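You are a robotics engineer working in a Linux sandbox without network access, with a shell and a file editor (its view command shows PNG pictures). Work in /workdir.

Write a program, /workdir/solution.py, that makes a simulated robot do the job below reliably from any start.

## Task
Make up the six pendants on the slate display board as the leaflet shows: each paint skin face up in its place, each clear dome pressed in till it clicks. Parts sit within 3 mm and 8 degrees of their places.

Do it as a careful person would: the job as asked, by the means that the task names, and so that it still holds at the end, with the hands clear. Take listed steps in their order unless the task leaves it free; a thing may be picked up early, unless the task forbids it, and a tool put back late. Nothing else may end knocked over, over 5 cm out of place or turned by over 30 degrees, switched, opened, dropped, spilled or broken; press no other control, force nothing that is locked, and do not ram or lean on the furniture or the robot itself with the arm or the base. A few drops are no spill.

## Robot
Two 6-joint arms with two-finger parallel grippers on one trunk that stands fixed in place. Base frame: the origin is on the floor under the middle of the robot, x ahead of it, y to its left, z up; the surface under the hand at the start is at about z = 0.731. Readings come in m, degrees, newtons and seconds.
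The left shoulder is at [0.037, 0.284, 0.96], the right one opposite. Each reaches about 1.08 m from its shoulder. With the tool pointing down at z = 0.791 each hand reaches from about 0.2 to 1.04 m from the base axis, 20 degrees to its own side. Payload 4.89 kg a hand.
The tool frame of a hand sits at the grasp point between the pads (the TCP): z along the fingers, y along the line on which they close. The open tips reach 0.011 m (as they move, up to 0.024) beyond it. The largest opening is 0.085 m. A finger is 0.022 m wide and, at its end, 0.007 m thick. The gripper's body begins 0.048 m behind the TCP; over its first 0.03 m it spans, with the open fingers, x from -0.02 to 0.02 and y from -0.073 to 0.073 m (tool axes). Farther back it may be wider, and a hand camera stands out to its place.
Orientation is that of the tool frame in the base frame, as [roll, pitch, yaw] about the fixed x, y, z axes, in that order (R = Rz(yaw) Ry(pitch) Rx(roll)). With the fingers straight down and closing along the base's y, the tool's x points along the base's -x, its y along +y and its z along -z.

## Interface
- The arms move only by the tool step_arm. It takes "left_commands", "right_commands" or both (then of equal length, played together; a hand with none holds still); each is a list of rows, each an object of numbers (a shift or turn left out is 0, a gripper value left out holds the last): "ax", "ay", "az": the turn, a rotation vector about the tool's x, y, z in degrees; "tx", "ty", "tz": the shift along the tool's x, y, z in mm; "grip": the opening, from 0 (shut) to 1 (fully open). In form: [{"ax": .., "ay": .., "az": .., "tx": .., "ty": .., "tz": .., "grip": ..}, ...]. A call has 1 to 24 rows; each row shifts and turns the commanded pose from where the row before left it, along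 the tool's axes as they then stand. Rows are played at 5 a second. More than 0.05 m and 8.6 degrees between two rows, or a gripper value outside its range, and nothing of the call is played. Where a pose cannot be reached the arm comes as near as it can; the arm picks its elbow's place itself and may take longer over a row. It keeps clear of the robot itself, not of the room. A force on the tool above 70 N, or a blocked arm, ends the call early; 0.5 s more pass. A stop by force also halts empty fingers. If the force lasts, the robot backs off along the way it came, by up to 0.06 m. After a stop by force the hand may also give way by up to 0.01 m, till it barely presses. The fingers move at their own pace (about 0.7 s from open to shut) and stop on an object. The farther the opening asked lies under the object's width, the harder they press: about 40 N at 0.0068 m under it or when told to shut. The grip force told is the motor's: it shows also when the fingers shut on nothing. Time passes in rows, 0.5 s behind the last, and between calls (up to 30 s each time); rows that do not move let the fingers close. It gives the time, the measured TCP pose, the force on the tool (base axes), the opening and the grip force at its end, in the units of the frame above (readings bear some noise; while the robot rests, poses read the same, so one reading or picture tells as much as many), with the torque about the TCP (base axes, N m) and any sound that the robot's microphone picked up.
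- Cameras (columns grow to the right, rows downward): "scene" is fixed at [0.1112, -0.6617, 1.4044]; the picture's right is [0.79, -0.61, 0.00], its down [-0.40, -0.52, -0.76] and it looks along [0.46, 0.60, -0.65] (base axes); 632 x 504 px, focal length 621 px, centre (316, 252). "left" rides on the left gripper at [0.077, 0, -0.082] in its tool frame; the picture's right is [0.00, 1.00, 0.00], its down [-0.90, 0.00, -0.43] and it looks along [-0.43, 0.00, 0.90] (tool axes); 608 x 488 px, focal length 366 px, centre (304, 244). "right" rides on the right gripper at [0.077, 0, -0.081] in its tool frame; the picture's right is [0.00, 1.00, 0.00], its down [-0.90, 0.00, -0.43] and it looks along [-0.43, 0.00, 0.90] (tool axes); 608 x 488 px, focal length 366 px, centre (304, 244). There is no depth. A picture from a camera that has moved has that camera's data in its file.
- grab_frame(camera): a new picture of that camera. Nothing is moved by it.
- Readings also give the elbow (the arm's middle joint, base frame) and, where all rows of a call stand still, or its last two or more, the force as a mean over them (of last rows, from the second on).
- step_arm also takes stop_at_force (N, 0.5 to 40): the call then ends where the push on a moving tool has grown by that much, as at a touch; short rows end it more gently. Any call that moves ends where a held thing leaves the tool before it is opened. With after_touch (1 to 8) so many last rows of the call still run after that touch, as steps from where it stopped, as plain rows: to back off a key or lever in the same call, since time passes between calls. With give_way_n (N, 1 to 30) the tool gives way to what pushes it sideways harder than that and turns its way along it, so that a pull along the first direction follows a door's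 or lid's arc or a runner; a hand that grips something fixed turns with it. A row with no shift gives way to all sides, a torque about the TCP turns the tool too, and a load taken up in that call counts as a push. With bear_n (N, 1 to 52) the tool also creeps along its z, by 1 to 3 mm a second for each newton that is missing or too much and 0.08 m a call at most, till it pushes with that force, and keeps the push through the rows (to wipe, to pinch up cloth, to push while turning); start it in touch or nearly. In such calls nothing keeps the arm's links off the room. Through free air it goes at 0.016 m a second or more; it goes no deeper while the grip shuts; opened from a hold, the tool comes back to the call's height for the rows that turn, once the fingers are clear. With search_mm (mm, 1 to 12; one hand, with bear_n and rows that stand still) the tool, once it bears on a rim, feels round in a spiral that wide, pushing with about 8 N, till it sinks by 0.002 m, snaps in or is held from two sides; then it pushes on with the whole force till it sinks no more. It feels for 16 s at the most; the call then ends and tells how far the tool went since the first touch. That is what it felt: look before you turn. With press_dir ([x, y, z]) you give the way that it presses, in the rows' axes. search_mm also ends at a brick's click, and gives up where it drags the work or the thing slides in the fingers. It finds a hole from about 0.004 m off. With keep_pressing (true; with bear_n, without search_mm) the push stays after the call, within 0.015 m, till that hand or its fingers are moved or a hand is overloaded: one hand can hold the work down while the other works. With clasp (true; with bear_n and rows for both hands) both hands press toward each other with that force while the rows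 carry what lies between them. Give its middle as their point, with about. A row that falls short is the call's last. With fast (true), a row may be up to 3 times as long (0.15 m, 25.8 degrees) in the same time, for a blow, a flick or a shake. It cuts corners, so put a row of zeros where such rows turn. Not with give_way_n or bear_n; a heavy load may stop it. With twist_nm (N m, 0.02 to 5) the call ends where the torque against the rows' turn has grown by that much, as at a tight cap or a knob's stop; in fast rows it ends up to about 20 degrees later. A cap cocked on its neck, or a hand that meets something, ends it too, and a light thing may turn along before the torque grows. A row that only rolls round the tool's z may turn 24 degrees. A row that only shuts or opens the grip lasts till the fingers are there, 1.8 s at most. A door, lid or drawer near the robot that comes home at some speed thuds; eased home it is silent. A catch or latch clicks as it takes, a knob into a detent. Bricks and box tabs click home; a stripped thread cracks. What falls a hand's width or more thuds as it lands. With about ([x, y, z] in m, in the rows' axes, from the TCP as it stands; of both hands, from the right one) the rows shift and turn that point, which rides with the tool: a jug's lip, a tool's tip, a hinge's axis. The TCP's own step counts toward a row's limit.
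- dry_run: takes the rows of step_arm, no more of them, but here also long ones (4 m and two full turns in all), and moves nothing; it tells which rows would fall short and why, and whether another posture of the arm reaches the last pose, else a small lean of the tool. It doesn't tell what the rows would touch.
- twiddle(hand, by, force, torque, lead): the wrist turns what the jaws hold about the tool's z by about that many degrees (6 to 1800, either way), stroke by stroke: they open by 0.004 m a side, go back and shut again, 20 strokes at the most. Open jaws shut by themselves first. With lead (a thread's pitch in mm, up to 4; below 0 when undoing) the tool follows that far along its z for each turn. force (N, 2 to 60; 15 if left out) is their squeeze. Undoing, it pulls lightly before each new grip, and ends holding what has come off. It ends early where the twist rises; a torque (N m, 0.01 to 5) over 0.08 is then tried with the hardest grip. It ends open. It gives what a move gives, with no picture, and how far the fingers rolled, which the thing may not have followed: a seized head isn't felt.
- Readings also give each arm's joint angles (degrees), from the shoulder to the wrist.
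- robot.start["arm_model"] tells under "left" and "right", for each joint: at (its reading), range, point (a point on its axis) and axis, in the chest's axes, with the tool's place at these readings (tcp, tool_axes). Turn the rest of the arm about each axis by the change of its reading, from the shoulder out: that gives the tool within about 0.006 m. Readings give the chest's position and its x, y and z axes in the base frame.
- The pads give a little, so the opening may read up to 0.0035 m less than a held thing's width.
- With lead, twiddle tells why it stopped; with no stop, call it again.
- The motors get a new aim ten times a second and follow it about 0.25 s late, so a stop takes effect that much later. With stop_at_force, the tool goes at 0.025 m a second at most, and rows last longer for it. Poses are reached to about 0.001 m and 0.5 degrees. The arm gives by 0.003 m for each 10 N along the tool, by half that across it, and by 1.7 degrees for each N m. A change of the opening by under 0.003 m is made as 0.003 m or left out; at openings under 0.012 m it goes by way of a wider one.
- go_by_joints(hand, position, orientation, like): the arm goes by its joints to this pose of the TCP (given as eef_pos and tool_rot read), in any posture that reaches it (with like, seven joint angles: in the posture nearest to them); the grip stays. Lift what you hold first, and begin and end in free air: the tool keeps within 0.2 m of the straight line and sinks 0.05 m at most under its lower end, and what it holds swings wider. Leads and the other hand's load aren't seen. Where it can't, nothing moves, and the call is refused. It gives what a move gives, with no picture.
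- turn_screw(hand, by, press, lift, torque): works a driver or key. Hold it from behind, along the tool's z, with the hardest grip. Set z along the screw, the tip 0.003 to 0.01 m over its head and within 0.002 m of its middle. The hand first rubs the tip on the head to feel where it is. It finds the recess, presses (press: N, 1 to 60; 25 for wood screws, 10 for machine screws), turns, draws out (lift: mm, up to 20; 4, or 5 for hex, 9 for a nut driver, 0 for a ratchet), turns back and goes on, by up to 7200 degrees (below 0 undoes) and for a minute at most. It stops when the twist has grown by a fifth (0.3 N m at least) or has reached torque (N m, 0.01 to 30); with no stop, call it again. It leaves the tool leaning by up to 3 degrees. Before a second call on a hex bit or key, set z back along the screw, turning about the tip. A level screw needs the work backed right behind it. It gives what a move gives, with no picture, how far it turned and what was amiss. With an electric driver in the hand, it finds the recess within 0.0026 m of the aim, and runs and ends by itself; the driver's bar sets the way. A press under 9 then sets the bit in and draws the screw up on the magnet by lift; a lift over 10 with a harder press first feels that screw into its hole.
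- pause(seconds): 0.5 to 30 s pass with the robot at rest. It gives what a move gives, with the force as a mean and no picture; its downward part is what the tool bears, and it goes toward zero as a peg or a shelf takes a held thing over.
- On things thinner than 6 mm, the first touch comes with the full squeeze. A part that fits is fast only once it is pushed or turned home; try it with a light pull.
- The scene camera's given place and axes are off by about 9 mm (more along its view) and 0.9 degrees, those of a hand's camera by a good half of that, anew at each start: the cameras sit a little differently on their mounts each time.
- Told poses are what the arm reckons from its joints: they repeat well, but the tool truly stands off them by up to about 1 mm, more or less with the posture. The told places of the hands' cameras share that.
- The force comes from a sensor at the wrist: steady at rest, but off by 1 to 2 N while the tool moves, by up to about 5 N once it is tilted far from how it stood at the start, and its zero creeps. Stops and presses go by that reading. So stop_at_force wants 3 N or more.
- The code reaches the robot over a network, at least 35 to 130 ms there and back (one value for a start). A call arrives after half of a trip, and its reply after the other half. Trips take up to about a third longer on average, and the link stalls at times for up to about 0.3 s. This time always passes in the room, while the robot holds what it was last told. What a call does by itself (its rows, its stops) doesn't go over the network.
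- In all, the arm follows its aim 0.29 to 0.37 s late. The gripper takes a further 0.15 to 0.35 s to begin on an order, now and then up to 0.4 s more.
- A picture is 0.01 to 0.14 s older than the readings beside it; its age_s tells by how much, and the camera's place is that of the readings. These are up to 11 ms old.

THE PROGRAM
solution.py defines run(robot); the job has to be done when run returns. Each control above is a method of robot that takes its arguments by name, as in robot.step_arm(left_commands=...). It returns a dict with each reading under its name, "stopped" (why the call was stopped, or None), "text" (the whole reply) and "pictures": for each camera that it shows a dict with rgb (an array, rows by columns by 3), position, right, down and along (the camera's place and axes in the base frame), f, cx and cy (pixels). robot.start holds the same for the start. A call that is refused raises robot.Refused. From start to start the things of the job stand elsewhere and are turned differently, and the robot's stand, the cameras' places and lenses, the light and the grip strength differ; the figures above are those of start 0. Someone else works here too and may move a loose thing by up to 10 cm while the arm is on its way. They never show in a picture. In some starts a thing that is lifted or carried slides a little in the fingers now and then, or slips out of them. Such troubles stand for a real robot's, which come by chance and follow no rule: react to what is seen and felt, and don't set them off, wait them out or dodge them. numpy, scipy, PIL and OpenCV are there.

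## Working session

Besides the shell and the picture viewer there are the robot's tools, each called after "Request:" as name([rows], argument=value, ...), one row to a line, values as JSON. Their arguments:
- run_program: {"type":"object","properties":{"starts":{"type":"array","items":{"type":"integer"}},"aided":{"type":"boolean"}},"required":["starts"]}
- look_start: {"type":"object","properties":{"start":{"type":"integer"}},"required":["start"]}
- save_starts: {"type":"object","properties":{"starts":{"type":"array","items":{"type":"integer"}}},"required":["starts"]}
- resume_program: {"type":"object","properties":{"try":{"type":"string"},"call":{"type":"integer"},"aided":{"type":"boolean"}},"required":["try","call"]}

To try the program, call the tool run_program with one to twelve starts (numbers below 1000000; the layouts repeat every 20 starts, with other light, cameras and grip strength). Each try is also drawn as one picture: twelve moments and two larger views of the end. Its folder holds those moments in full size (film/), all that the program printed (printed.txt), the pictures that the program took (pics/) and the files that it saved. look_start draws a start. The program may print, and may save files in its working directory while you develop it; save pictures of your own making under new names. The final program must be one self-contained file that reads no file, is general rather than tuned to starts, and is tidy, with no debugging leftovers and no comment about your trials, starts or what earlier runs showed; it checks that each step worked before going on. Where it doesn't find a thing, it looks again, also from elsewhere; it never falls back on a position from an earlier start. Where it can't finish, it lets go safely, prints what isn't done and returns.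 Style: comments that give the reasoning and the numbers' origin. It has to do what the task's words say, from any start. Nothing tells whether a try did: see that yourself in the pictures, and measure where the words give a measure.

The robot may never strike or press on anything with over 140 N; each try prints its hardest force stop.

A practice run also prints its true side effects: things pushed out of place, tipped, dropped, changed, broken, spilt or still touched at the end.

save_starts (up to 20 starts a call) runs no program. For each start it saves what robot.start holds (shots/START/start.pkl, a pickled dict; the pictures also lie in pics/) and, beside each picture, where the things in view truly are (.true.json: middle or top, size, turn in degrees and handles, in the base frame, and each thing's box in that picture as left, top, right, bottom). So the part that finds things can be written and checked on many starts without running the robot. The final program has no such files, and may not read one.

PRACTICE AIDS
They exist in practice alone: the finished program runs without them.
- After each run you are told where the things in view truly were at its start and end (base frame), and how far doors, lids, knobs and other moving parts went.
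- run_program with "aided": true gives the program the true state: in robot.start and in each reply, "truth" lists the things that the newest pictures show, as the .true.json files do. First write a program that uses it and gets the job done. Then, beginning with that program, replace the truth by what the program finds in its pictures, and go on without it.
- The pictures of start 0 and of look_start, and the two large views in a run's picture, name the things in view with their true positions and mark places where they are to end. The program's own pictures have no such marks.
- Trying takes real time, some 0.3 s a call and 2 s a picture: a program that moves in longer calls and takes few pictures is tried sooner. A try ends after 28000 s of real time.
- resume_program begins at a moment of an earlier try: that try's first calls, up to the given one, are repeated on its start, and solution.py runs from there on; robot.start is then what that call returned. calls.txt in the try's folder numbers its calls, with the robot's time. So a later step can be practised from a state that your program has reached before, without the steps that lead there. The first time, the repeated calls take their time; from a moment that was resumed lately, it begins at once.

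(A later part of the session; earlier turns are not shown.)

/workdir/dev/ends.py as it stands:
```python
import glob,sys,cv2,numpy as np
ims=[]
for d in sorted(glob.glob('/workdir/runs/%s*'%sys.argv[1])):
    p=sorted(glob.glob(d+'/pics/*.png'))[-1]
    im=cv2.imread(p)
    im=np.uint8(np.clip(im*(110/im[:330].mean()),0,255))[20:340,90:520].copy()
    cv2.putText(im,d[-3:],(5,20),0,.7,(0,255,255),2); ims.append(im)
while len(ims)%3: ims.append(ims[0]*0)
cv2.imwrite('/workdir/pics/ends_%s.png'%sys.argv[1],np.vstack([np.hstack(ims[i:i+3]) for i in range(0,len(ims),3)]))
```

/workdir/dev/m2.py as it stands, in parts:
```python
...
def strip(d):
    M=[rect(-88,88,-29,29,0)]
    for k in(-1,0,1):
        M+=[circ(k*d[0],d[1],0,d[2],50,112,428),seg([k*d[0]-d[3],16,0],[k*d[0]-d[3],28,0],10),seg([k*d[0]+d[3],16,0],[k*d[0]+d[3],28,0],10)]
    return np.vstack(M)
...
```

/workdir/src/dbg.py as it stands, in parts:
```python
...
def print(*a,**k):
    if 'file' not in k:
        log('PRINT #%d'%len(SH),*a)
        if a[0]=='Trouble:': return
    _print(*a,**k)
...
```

Request:
run_program(starts=[440,441,442,443,444,445,446,447,448,449])

```text
start 440: the program ran to its end; ended at 1227 s after 664 calls; force stops 0; side effects: none; picture: runs/058_start440/film.png
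truly, at the start (base frame, m): slate display board middle [0.547, 0.093, 0.734], turned 170.0 degrees; display strip middle [0.352, 0.114, 0.732], turned -104.0 degrees; display strip middle [0.578, 0.477, 0.732], turned -60.0 degrees; pendant bezel middle [0.455, 0.362, 0.731], turned 140.0 degrees; red paint skin disc middle [0.626, -0.104, 0.746], turned -90.0 degrees; pendant bezel middle [0.318, 0.487, 0.731], turned -79.0 degrees; yellow paint skin disc middle [0.627, -0.228, 0.746], turned -90.0 degrees; pendant bezel middle [0.353, 0.299, 0.731], turned -165.0 degrees; green paint skin disc middle [0.564, -0.104, 0.746], turned -90.0 degrees; pendant bezel middle [0.559, 0.329, 0.731], turned -169.0 degrees; blue paint skin disc middle [0.565, -0.228, 0.746], turned -90.0 degrees; pendant bezel middle [0.761, 0.391, 0.731], turned -27.0 degrees; purple paint skin disc middle [0.564, -0.166, 0.746], turned -90.0 degrees; pendant bezel middle [0.455, 0.446, 0.731], turned -44.0 degrees; pink paint skin disc middle [0.626, -0.166, 0.746], turned -90.0 degrees; clear dome middle [0.335, -0.175, 0.733], turned 94.0 degrees
truly, at the end (base frame, m): slate display board middle [0.557, 0.161, 0.734], turned 168.0 degrees; display strip middle [0.55, 0.122, 0.745], turned -12.0 degrees; display strip middle [0.567, 0.2, 0.745], turned -12.0 degrees; pendant bezel middle [0.567, 0.202, 0.754], turned -12.0 degrees; red paint skin disc middle [0.51, 0.208, 0.753], turned -11.0 degrees; pendant bezel middle [0.607, 0.111, 0.754], turned -12.0 degrees; yellow paint skin disc middle [0.566, 0.197, 0.753], turned -12.0 degrees; pendant bezel middle [0.494, 0.136, 0.754], turned -12.0 degrees; green paint skin disc middle [0.623, 0.185, 0.753], turned -12.0 degrees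; pendant bezel middle [0.51, 0.213, 0.754], turned -12.0 degrees; blue paint skin disc middle [0.493, 0.131, 0.753], turned -12.0 degrees; pendant bezel middle [0.624, 0.189, 0.754], turned -12.0 degrees; purple paint skin disc middle [0.549, 0.118, 0.753], turned -10.0 degrees; pendant bezel middle [0.55, 0.123, 0.754], turned -11.0 degrees; pink paint skin disc middle [0.606, 0.106, 0.753], turned -13.0 degrees; clear dome middle [0.493, 0.131, 0.763], turned 111.0 degrees
Trouble: the views of the board do not agree
Trouble: the board is not where it was
All six pendants are made up.

start 441: the program ran to its end; ended at 1213 s after 666 calls; force stops 0; side effects: none; picture: runs/058_start441/film.png
truly, at the start (base frame, m): slate display board middle [0.558, 0.23, 0.738], turned 98.0 degrees; display strip middle [0.352, 0.212, 0.736], turned -93.0 degrees; display strip middle [0.586, 0.473, 0.736], turned -87.0 degrees; pendant bezel middle [0.323, 0.381, 0.735], turned -43.0 degrees; red paint skin disc middle [0.623, 0.021, 0.75], turned -95.0 degrees; pendant bezel middle [0.498, 0.414, 0.735], turned 76.0 degrees; yellow paint skin disc middle [0.613, -0.103, 0.75], turned -95.0 degrees; pendant bezel middle [0.405, 0.365, 0.735], turned 58.0 degrees; green paint skin disc middle [0.561, 0.026, 0.75], turned -95.0 degrees; pendant bezel middle [0.502, 0.589, 0.735], turned 90.0 degrees; blue paint skin disc middle [0.552, -0.098, 0.75], turned -95.0 degrees; pendant bezel middle [0.352, 0.492, 0.735], turned -45.0 degrees; purple paint skin disc middle [0.556, -0.036, 0.75], turned -95.0 degrees; pendant bezel middle [0.715, 0.427, 0.735], turned 14.0 degrees; pink paint skin disc middle [0.618, -0.041, 0.75], turned -95.0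 degrees; clear dome middle [0.417, 0.189, 0.736], turned -108.0 degrees
truly, at the end (base frame, m): slate display board middle [0.558, 0.23, 0.738], turned 98.0 degrees; display strip middle [0.519, 0.224, 0.749], turned -82.0 degrees; display strip middle [0.598, 0.235, 0.749], turned -82.0 degrees; pendant bezel middle [0.512, 0.281, 0.758], turned -81.0 degrees; red paint skin disc middle [0.588, 0.291, 0.757], turned -82.0 degrees; pendant bezel middle [0.592, 0.292, 0.758], turned -81.0 degrees; yellow paint skin disc middle [0.595, 0.234, 0.757], turned -81.0 degrees; pendant bezel middle [0.608, 0.177, 0.758], turned -82.0 degrees; green paint skin disc middle [0.603, 0.175, 0.757], turned -80.0 degrees; pendant bezel middle [0.528, 0.166, 0.758], turned -82.0 degrees; blue paint skin disc middle [0.507, 0.28, 0.757], turned -82.0 degrees; pendant bezel middle [0.52, 0.224, 0.758], turned -79.0 degrees; purple paint skin disc middle [0.514, 0.223, 0.757], turned -79.0 degrees; pendant bezel middle [0.6, 0.235, 0.758], turned -83.0 degrees; pink paint skin disc middle [0.522, 0.166, 0.757], turned -84.0 degrees; clear dome middle [0.587, 0.292, 0.767], turned -101.0 degrees
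Trouble: the part has slipped out
Trouble: the part has slipped out
Trouble: the part is not under the fingers
Trouble: the part is no longer where it was seen
Trouble: the fingers did not close on the part
All six pendants are made up.

start 442: the program ran to its end; ended at 1356 s after 706 calls; force stops 0; side effects: none; picture: runs/058_start442/film.png
truly, at the start (base frame, m): slate display board middle [0.765, 0.171, 0.739], turned 103.0 degrees; display strip middle [0.604, 0.177, 0.737], turned 84.0 degrees; display strip middle [0.803, 0.557, 0.737], turned -90.0 degrees; pendant bezel middle [0.522, 0.33, 0.736], turned -10.0 degrees; red paint skin disc middle [0.804, -0.06, 0.751], turned -89.0 degrees; pendant bezel middle [0.646, 0.568, 0.736], turned -45.0 degrees; yellow paint skin disc middle [0.807, -0.184, 0.751], turned -89.0 degrees; pendant bezel middle [0.852, 0.376, 0.736], turned 123.0 degrees; green paint skin disc middle [0.742, -0.061, 0.751], turned -89.0 degrees; pendant bezel middle [0.709, 0.482, 0.736], turned -155.0 degrees; blue paint skin disc middle [0.745, -0.185, 0.751], turned -89.0 degrees; pendant bezel middle [0.757, 0.343, 0.736], turned -170.0 degrees; purple paint skin disc middle [0.744, -0.123, 0.751], turned -89.0 degrees; pendant bezel middle [0.57, 0.485, 0.736], turned -44.0 degrees; pink paint skin disc middle [0.806, -0.122, 0.751], turned -89.0 degrees; clear dome middle [0.639, -0.134, 0.743], turned -35.0 degrees
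truly, at the end (base frame, m): slate display board middle [0.765, 0.171, 0.739], turned 103.0 degrees; display strip middle [0.805, 0.179, 0.75], turned -77.0 degrees; display strip middle [0.727, 0.161, 0.75], turned -77.0 degrees; pendant bezel middle [0.819, 0.122, 0.759], turned -76.0 degrees; red paint skin disc middle [0.789, 0.234, 0.758], turned -76.0 degrees; pendant bezel middle [0.742, 0.105, 0.759], turned -77.0 degrees; yellow paint skin disc middle [0.801, 0.178, 0.758], turned -76.0 degrees; pendant bezel middle [0.806, 0.179, 0.759], turned -77.0 degrees; green paint skin disc middle [0.814, 0.122, 0.758], turned -76.0 degrees; pendant bezel middle [0.715, 0.217, 0.759], turned -77.0 degrees; blue paint skin disc middle [0.711, 0.216, 0.758], turned -76.0 degrees; pendant bezel middle [0.793, 0.236, 0.759], turned -77.0 degrees; purple paint skin disc middle [0.725, 0.159, 0.758], turned -77.0 degrees; pendant bezel middle [0.729, 0.161, 0.759], turned -77.0 degrees; pink paint skin disc middle [0.737, 0.104, 0.758], turned -77.0 degrees; clear dome middle [0.801, 0.178, 0.768], turned -22.0 degrees
Trouble: the part is not under the fingers
Trouble: the part is no longer where it was seen
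Trouble: the part is no longer where it was seen
All six pendants are made up.

start 443: the program ran to its end; ended at 1202 s after 671 calls; force stops 0; side effects: none; picture: runs/058_start443/film.png
truly, at the start (base frame, m): slate display board middle [0.607, 0.098, 0.735], turned -82.0 degrees; display strip middle [0.449, 0.127, 0.733], turned -100.0 degrees; display strip middle [0.763, 0.366, 0.733], turned -77.0 degrees; pendant bezel middle [0.474, 0.26, 0.731], turned -87.0 degrees; red paint skin disc middle [0.645, -0.096, 0.747], turned -105.0 degrees; pendant bezel middle [0.605, 0.473, 0.731], turned 160.0 degrees; yellow paint skin disc middle [0.613, -0.216, 0.747], turned -105.0 degrees; pendant bezel middle [0.605, 0.408, 0.731], turned -101.0 degrees; green paint skin disc middle [0.585, -0.08, 0.747], turned -105.0 degrees; pendant bezel middle [0.408, 0.352, 0.731], turned 39.0 degrees; blue paint skin disc middle [0.553, -0.2, 0.747], turned -105.0 degrees; pendant bezel middle [0.62, 0.272, 0.731], turned -140.0 degrees; purple paint skin disc middle [0.569, -0.14, 0.747], turned -105.0 degrees; pendant bezel middle [0.476, 0.518, 0.731], turned 175.0 degrees; pink paint skin disc middle [0.629, -0.156, 0.747], turned -105.0 degrees; clear dome middle [0.389, -0.132, 0.739], turned 63.0 degrees
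truly, at the end (base frame, m): slate display board middle [0.607, 0.098, 0.735], turned -82.0 degrees; display strip middle [0.647, 0.103, 0.746], turned -82.0 degrees; display strip middle [0.568, 0.092, 0.746], turned -82.0 degrees; pendant bezel middle [0.648, 0.102, 0.754], turned -83.0 degrees; red paint skin disc middle [0.636, 0.159, 0.754], turned -82.0 degrees; pendant bezel middle [0.568, 0.092, 0.754], turned -81.0 degrees; yellow paint skin disc middle [0.643, 0.101, 0.754], turned -82.0 degrees; pendant bezel middle [0.656, 0.045, 0.754], turned -83.0 degrees; green paint skin disc middle [0.651, 0.045, 0.754], turned -83.0 degrees; pendant bezel middle [0.561, 0.15, 0.754], turned -83.0 degrees; blue paint skin disc middle [0.556, 0.148, 0.754], turned -83.0 degrees; pendant bezel middle [0.641, 0.16, 0.754], turned -82.0 degrees; purple paint skin disc middle [0.564, 0.091, 0.754], turned -83.0 degrees; pendant bezel middle [0.577, 0.034, 0.754], turned -82.0 degrees; pink paint skin disc middle [0.572, 0.034, 0.754], turned -82.0 degrees; clear dome middle [0.644, 0.101, 0.763], turned 75.0 degrees
Trouble: the part has slipped out
Trouble: the part has slipped out
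All six pendants are made up.

start 444: the program ran to its end; ended at 1307 s after 696 calls; force stops 0; side effects: none; picture: runs/058_start444/film.png
truly, at the start (base frame, m): slate display board middle [0.559, 0.261, 0.744], turned 13.0 degrees; display strip middle [0.376, 0.443, 0.742], turned -78.0 degrees; display strip middle [0.562, 0.545, 0.742], turned -69.0 degrees; pendant bezel middle [0.482, 0.468, 0.741], turned -43.0 degrees; red paint skin disc middle [0.628, 0.115, 0.756], turned -81.0 degrees; pendant bezel middle [0.513, 0.391, 0.741], turned 87.0 degrees; yellow paint skin disc middle [0.647, -0.007, 0.756], turned -81.0 degrees; pendant bezel middle [0.315, 0.609, 0.741], turned 158.0 degrees; green paint skin disc middle [0.567, 0.106, 0.756], turned -81.0 degrees; pendant bezel middle [0.443, 0.575, 0.741], turned -134.0 degrees; blue paint skin disc middle [0.586, -0.016, 0.756], turned -81.0 degrees; pendant bezel middle [0.325, 0.754, 0.741], turned -50.0 degrees; purple paint skin disc middle [0.576, 0.045, 0.756], turned -81.0 degrees; pendant bezel middle [0.277, 0.45, 0.741], turned -93.0 degrees; pink paint skin disc middle [0.638, 0.054, 0.756], turned -81.0 degrees; clear dome middle [0.668, -0.114, 0.743], turned -62.0 degrees
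truly, at the end (base frame, m): slate display board middle [0.559, 0.261, 0.744], turned 13.0 degrees; display strip middle [0.569, 0.222, 0.755], turned -167.0 degrees; display strip middle [0.551, 0.301, 0.755], turned -168.0 degrees; pendant bezel middle [0.57, 0.221, 0.764], turned -167.0 degrees; red paint skin disc middle [0.625, 0.238, 0.763], turned -166.0 degrees; pendant bezel middle [0.626, 0.234, 0.764], turned -167.0 degrees; yellow paint skin disc middle [0.569, 0.226, 0.763], turned -167.0 degrees; pendant bezel middle [0.551, 0.3, 0.764], turned -169.0 degrees; green paint skin disc middle [0.512, 0.214, 0.763], turned -168.0 degrees; pendant bezel middle [0.609, 0.312, 0.764], turned -168.0 degrees; blue paint skin disc middle [0.608, 0.317, 0.763], turned -168.0 degrees; pendant bezel middle [0.495, 0.287, 0.764], turned -169.0 degrees; purple paint skin disc middle [0.551, 0.305, 0.763], turned -170.0 degrees; pendant bezel middle [0.513, 0.209, 0.764], turned -167.0 degrees; pink paint skin disc middle [0.494, 0.291, 0.763], turned -168.0 degrees; clear dome middle [0.494, 0.292, 0.773], turned -99.0 degrees
Trouble: the part has slipped out
Trouble: the part has slipped out
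Trouble: the part has slipped out
Trouble: the part is no longer where it was seen
All six pendants are made up.

start 445: the program ran to its end; ended at 1203 s after 689 calls; force stops 0; side effects: none; picture: runs/058_start445/film.png
truly, at the start (base frame, m): slate display board middle [0.567, -0.031, 0.75], turned -123.0 degrees; display strip middle [0.394, 0.009, 0.748], turned -99.0 degrees; display strip middle [0.679, 0.208, 0.748], turned 92.0 degrees; pendant bezel middle [0.634, 0.359, 0.746], turned 1.0 degrees; red paint skin disc middle [0.591, -0.223, 0.762], turned -99.0 degrees; pendant bezel middle [0.368, 0.153, 0.746], turned 137.0 degrees; yellow paint skin disc middle [0.571, -0.345, 0.762], turned -99.0 degrees; pendant bezel middle [0.308, -0.061, 0.746], turned -7.0 degrees; green paint skin disc middle [0.529, -0.213, 0.762], turned -99.0 degrees; pendant bezel middle [0.517, 0.399, 0.746], turned -143.0 degrees; blue paint skin disc middle [0.51, -0.335, 0.762], turned -99.0 degrees; pendant bezel middle [0.427, 0.313, 0.746], turned -126.0 degrees; purple paint skin disc middle [0.52, -0.274, 0.762], turned -99.0 degrees; pendant bezel middle [0.508, 0.306, 0.746], turned 82.0 degrees; pink paint skin disc middle [0.581, -0.284, 0.762], turned -99.0 degrees; clear dome middle [0.359, -0.246, 0.754], turned 83.0 degrees
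truly, at the end (base frame, m): slate display board middle [0.602, 0.017, 0.75], turned -123.0 degrees; display strip middle [0.636, -0.004, 0.761], turned -123.0 degrees; display strip middle [0.569, 0.039, 0.761], turned -123.0 degrees; pendant bezel middle [0.6, 0.088, 0.769], turned -123.0 degrees; red paint skin disc middle [0.663, 0.047, 0.769], turned -123.0 degrees; pendant bezel middle [0.637, -0.004, 0.769], turned -124.0 degrees; yellow paint skin disc middle [0.632, -0.001, 0.769], turned -123.0 degrees; pendant bezel middle [0.606, -0.053, 0.769], turned -123.0 degrees; green paint skin disc middle [0.601, -0.05, 0.769], turned -123.0 degrees; pendant bezel middle [0.538, -0.011, 0.769], turned -123.0 degrees; blue paint skin disc middle [0.596, 0.091, 0.769], turned -123.0 degrees; pendant bezel middle [0.569, 0.039, 0.769], turned -123.0 degrees; purple paint skin disc middle [0.565, 0.043, 0.769], turned -122.0 degrees; pendant bezel middle [0.668, 0.044, 0.769], turned -123.0 degrees; pink paint skin disc middle [0.534, -0.008, 0.769], turned -123.0 degrees; clear dome middle [0.602, -0.05, 0.778], turned 82.0 degrees
Trouble: the views of the board do not agree
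Trouble: the part does not sit in its seat
All six pendants are made up.

start 446: the program ran to its end; ended at 1542 s after 793 calls; force stops 0; side effects: none; picture: runs/058_start446/film.png
truly, at the start (base frame, m): slate display board middle [0.701, 0.235, 0.751], turned -104.0 degrees; display strip middle [0.496, 0.205, 0.749], turned -103.0 degrees; display strip middle [0.779, 0.568, 0.749], turned 27.0 degrees; pendant bezel middle [0.573, 0.478, 0.748], turned 51.0 degrees; red paint skin disc middle [0.764, 0.002, 0.763], turned -87.0 degrees; pendant bezel middle [0.452, 0.5, 0.748], turned -56.0 degrees; yellow paint skin disc middle [0.77, -0.122, 0.763], turned -87.0 degrees; pendant bezel middle [0.525, 0.397, 0.748], turned 176.0 degrees; green paint skin disc middle [0.702, -0.001, 0.763], turned -87.0 degrees; pendant bezel middle [0.428, 0.395, 0.748], turned -2.0 degrees; blue paint skin disc middle [0.709, -0.125, 0.763], turned -87.0 degrees; pendant bezel middle [0.53, 0.612, 0.748], turned 57.0 degrees; purple paint skin disc middle [0.705, -0.063, 0.763], turned -87.0 degrees; pendant bezel middle [0.727, 0.425, 0.748], turned 84.0 degrees; pink paint skin disc middle [0.767, -0.06, 0.763], turned -87.0 degrees; clear dome middle [0.623, 0.026, 0.755], turned 56.0 degrees
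truly, at the end (base frame, m): slate display board middle [0.701, 0.235, 0.751], turned -104.0 degrees; display strip middle [0.74, 0.225, 0.762], turned -104.0 degrees; display strip middle [0.663, 0.245, 0.762], turned -104.0 degrees; pendant bezel middle [0.727, 0.168, 0.771], turned -104.0 degrees; red paint skin disc middle [0.753, 0.281, 0.77], turned -104.0 degrees; pendant bezel middle [0.665, 0.245, 0.771], turned -105.0 degrees; yellow paint skin disc middle [0.736, 0.225, 0.77], turned -107.0 degrees; pendant bezel middle [0.741, 0.224, 0.771], turned -106.0 degrees; green paint skin disc middle [0.722, 0.17, 0.77], turned -105.0 degrees; pendant bezel middle [0.678, 0.301, 0.771], turned -105.0 degrees; blue paint skin disc middle [0.673, 0.303, 0.77], turned -105.0 degrees; pendant bezel middle [0.65, 0.189, 0.771], turned -105.0 degrees; purple paint skin disc middle [0.66, 0.246, 0.77], turned -105.0 degrees; pendant bezel middle [0.757, 0.28, 0.771], turned -104.0 degrees; pink paint skin disc middle [0.646, 0.19, 0.77], turned -104.0 degrees; clear dome middle [0.752, 0.282, 0.78], turned 42.0 degrees
Trouble: the part has slipped out
Trouble: the part has slipped out
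Trouble: the part is no longer where it was seen
Trouble: the part has slipped out
All six pendants are made up.

start 447: the program ran to its end; ended at 1235 s after 657 calls; force stops 0; side effects: none; picture: runs/058_start447/film.png
truly, at the start (base frame, m): slate display board middle [0.654, 0.168, 0.751], turned -81.0 degrees; display strip middle [0.46, 0.184, 0.749], turned 91.0 degrees; display strip middle [0.515, 0.557, 0.749], turned -83.0 degrees; pendant bezel middle [0.714, 0.363, 0.748], turned -35.0 degrees; red paint skin disc middle [0.748, -0.005, 0.763], turned -92.0 degrees; pendant bezel middle [0.764, 0.505, 0.748], turned 174.0 degrees; yellow paint skin disc middle [0.744, -0.129, 0.763], turned -92.0 degrees; pendant bezel middle [0.613, 0.37, 0.748], turned -139.0 degrees; green paint skin disc middle [0.686, -0.003, 0.763], turned -92.0 degrees; pendant bezel middle [0.391, 0.341, 0.748], turned 36.0 degrees; blue paint skin disc middle [0.682, -0.127, 0.763], turned -92.0 degrees; pendant bezel middle [0.457, 0.425, 0.748], turned 135.0 degrees; purple paint skin disc middle [0.684, -0.065, 0.763], turned -92.0 degrees; pendant bezel middle [0.534, 0.355, 0.748], turned -91.0 degrees; pink paint skin disc middle [0.746, -0.067, 0.763], turned -92.0 degrees; clear dome middle [0.53, -0.219, 0.75], turned -119.0 degrees
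truly, at the end (base frame, m): slate display board middle [0.654, 0.168, 0.751], turned -81.0 degrees; display strip middle [0.694, 0.174, 0.762], turned -81.0 degrees; display strip middle [0.615, 0.162, 0.762], turned -81.0 degrees; pendant bezel middle [0.687, 0.231, 0.771], turned -80.0 degrees; red paint skin disc middle [0.682, 0.23, 0.77], turned -80.0 degrees; pendant bezel middle [0.626, 0.106, 0.771], turned -82.0 degrees; yellow paint skin disc middle [0.691, 0.173, 0.77], turned -80.0 degrees; pendant bezel middle [0.695, 0.173, 0.771], turned -80.0 degrees; green paint skin disc middle [0.7, 0.115, 0.77], turned -81.0 degrees; pendant bezel middle [0.607, 0.22, 0.771], turned -81.0 degrees; blue paint skin disc middle [0.602, 0.218, 0.77], turned -82.0 degrees; pendant bezel middle [0.617, 0.163, 0.771], turned -82.0 degrees; purple paint skin disc middle [0.611, 0.162, 0.77], turned -81.0 degrees; pendant bezel middle [0.705, 0.116, 0.771], turned -79.0 degrees; pink paint skin disc middle [0.62, 0.106, 0.77], turned -82.0 degrees; clear dome middle [0.602, 0.219, 0.78], turned -109.0 degrees
Trouble: the part has slipped out
All six pendants are made up.

start 448: the program ran to its end; ended at 1156 s after 658 calls; force stops 0; side effects: none; picture: runs/058_start448/film.png
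truly, at the start (base frame, m): slate display board middle [0.574, 0.138, 0.736], turned -89.0 degrees; display strip middle [0.42, 0.202, 0.734], turned -86.0 degrees; display strip middle [0.632, 0.378, 0.734], turned 82.0 degrees; pendant bezel middle [0.424, 0.361, 0.732], turned 140.0 degrees; red paint skin disc middle [0.652, -0.06, 0.748], turned -86.0 degrees; yellow paint skin disc middle [0.662, -0.184, 0.748], turned -86.0 degrees; pendant bezel middle [0.443, 0.485, 0.732], turned 33.0 degrees; green paint skin disc middle [0.59, -0.065, 0.748], turned -86.0 degrees; blue paint skin disc middle [0.6, -0.189, 0.748], turned -86.0 degrees; pendant bezel middle [0.527, 0.331, 0.732], turned -30.0 degrees; purple paint skin disc middle [0.595, -0.127, 0.748], turned -86.0 degrees; pendant bezel middle [0.317, 0.495, 0.732], turned -66.0 degrees; pink paint skin disc middle [0.657, -0.122, 0.748], turned -86.0 degrees; clear dome middle [0.482, -0.088, 0.74], turned -89.0 degrees; clear dome middle [0.377, -0.161, 0.734], turned 168.0 degrees; clear dome middle [0.382, -0.083, 0.737], turned 173.0 degrees
truly, at the end (base frame, m): slate display board middle [0.574, 0.138, 0.736], turned -89.0 degrees; display strip middle [0.615, 0.138, 0.747], turned -89.0 degrees; display strip middle [0.535, 0.137, 0.747], turned -89.0 degrees; pendant bezel middle [0.616, 0.137, 0.755], turned -90.0 degrees; red paint skin disc middle [0.611, 0.196, 0.755], turned -89.0 degrees; pendant bezel middle [0.537, 0.078, 0.755], turned -90.0 degrees; yellow paint skin disc middle [0.61, 0.136, 0.755], turned -89.0 degrees; pendant bezel middle [0.535, 0.195, 0.755], turned -88.0 degrees; green paint skin disc middle [0.611, 0.079, 0.755], turned -89.0 degrees; pendant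 bezel middle [0.616, 0.079, 0.755], turned -89.0 degrees; blue paint skin disc middle [0.53, 0.194, 0.755], turned -89.0 degrees; pendant bezel middle [0.615, 0.195, 0.755], turned -89.0 degrees; purple paint skin disc middle [0.531, 0.136, 0.755], turned -89.0 degrees; pendant bezel middle [0.536, 0.137, 0.755], turned -89.0 degrees; pink paint skin disc middle [0.532, 0.078, 0.755], turned -89.0 degrees; clear dome middle [0.611, 0.137, 0.764], turned -89.0 degrees
All six pendants are made up.

start 449: the program ran to its end; ended at 1205 s after 640 calls; force stops 0; side effects: none; picture: runs/058_start449/film.png
truly, at the start (base frame, m): slate display board middle [0.621, 0.132, 0.746], turned -88.0 degrees; display strip middle [0.373, 0.147, 0.744], turned 99.0 degrees; display strip middle [0.622, 0.425, 0.744], turned -23.0 degrees; pendant bezel middle [0.392, 0.49, 0.743], turned 108.0 degrees; red paint skin disc middle [0.721, -0.03, 0.758], turned -80.0 degrees; pendant bezel middle [0.401, 0.417, 0.743], turned 78.0 degrees; yellow paint skin disc middle [0.742, -0.152, 0.758], turned -80.0 degrees; pendant bezel middle [0.43, 0.343, 0.743], turned 57.0 degrees; green paint skin disc middle [0.66, -0.04, 0.758], turned -80.0 degrees; pendant bezel middle [0.502, 0.557, 0.743], turned -176.0 degrees; blue paint skin disc middle [0.681, -0.162, 0.758], turned -80.0 degrees; pendant bezel middle [0.43, 0.568, 0.743], turned 97.0 degrees; purple paint skin disc middle [0.67, -0.101, 0.758], turned -80.0 degrees; pendant bezel middle [0.517, 0.286, 0.743], turned 9.0 degrees; pink paint skin disc middle [0.732, -0.091, 0.758], turned -80.0 degrees; clear dome middle [0.494, 0.038, 0.745], turned 110.0 degrees
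truly, at the end (base frame, m): slate display board middle [0.621, 0.132, 0.746], turned -88.0 degrees; display strip middle [0.662, 0.133, 0.757], turned -88.0 degrees; display strip middle [0.582, 0.131, 0.757], turned -88.0 degrees; pendant bezel middle [0.583, 0.132, 0.766], turned -89.0 degrees; red paint skin disc middle [0.657, 0.19, 0.765], turned -88.0 degrees; pendant bezel middle [0.665, 0.075, 0.766], turned -88.0 degrees; yellow paint skin disc middle [0.658, 0.132, 0.765], turned -88.0 degrees; pendant bezel middle [0.664, 0.133, 0.766], turned -89.0 degrees; green paint skin disc middle [0.66, 0.074, 0.765], turned -88.0 degrees; pendant bezel middle [0.585, 0.074, 0.766], turned -91.0 degrees; blue paint skin disc middle [0.576, 0.189, 0.765], turned -88.0 degrees; pendant bezel middle [0.581, 0.189, 0.766], turned -88.0 degrees; purple paint skin disc middle [0.577, 0.132, 0.765], turned -91.0 degrees; pendant bezel middle [0.662, 0.191, 0.766], turned -89.0 degrees; pink paint skin disc middle [0.58, 0.074, 0.765], turned -90.0 degrees; clear dome middle [0.657, 0.191, 0.775], turned 112.0 degrees
All six pendants are made up.
```

```bash
cd /workdir; R=$(ls runs | tail -1 | cut -c1-3); echo $R; python dev/ends.py $R; cp pics/ends_$R.png pics/ends_first_ten.png
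```

```text
058
```

View /workdir/pics/ends_first_ten.png

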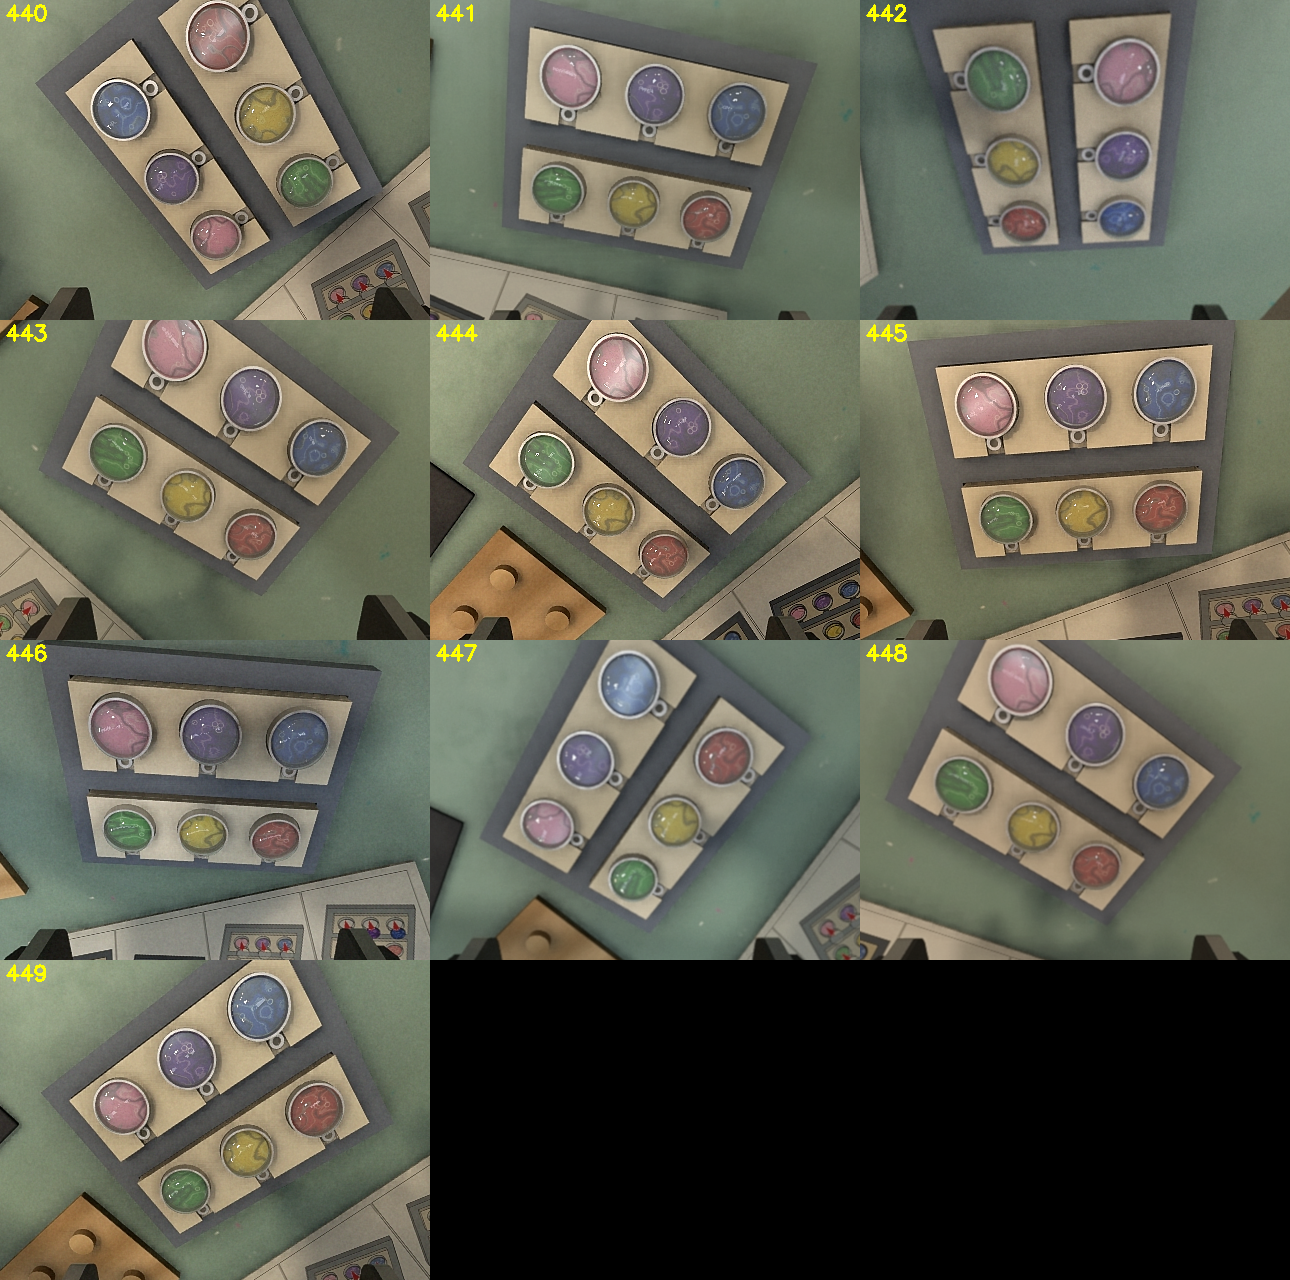

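```bash
cd /workdir; cmp solution.py bak/solution_final.py && cmp solution.py runs/058_start440/solution.py && echo "final build in place"
cat > dev/meas.py <<'E'
import numpy as np
def R(a): a=np.radians(a);return np.array([[np.cos(a),-np.sin(a)],[np.sin(a),np.cos(a)]])
def w(a): return (a+180)%360-180
def meas(text):
    # per line: start, board x y yaw, then red yellow green blue purple pink skins x y yaw (true end values, mm)
    for l in text.strip().split('\n'):
        v=np.array(l.split(),float);b=v[1:4];S=v[4:].reshape(6,3)
        yaw=b[2] if abs(w(S[0,2]-b[2]))<90 else b[2]+180
        P=np.array([(x,y-4) for y in (40,-40) for x in (-58,0,58)])@R(yaw).T+b[:2]
        print(int(v[0]),'max off %.1f mm, max turn %.0f deg'%(np.linalg.norm(P-S[:,:2],axis=1).max(),abs(w(S[:,2]-yaw)).max()))
E
cd dev; python -c "
from meas import *
meas('''
440 557 161 168 510 208 -11 566 197 -12 623 185 -12 493 131 -12 549 118 -10 606 106 -13
441 558 230 98 588 291 -82 595 234 -81 603 175 -80 507 280 -82 514 223 -79 522 166 -84
442 765 171 103 789 234 -76 801 178 -76 814 122 -76 711 216 -76 725 159 -77 737 104 -77
443 607 98 -82 636 159 -82 643 101 -82 651 45 -83 556 148 -83 564 91 -83 572 34 -82
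444 559 261 13 625 238 -166 569 226 -167 512 214 -168 608 317 -168 551 305 -170 494 291 -168
445 602 17 -123 663 47 -123 632 -1 -123 601 -50 -123 596 91 -123 565 43 -122 534 -8 -123
446 701 235 -104 753 281 -104 736 225 -107 722 170 -105 673 303 -105 660 246 -105 646 190 -104
447 654 168 -81 682 230 -80 691 173 -80 700 115 -81 602 218 -82 611 162 -81 620 106 -82
448 574 138 -89 611 196 -89 610 136 -89 611 79 -89 530 194 -89 531 136 -89 532 78 -89
449 621 132 -88 657 190 -88 658 132 -88 660 74 -88 576 189 -88 577 132 -91 580 74 -90
''')"
```

```text
final build in place
440 max off 2.3 mm, max turn 2 deg
441 max off 2.9 mm, max turn 3 deg
442 max off 3.6 mm, max turn 1 deg
443 max off 2.0 mm, max turn 1 deg
444 max off 2.4 mm, max turn 3 deg
445 max off 2.0 mm, max turn 1 deg
446 max off 3.4 mm, max turn 3 deg
447 max off 2.2 mm, max turn 1 deg
448 max off 2.6 mm, max turn 0 deg
449 max off 2.4 mm, max turn 3 deg
```

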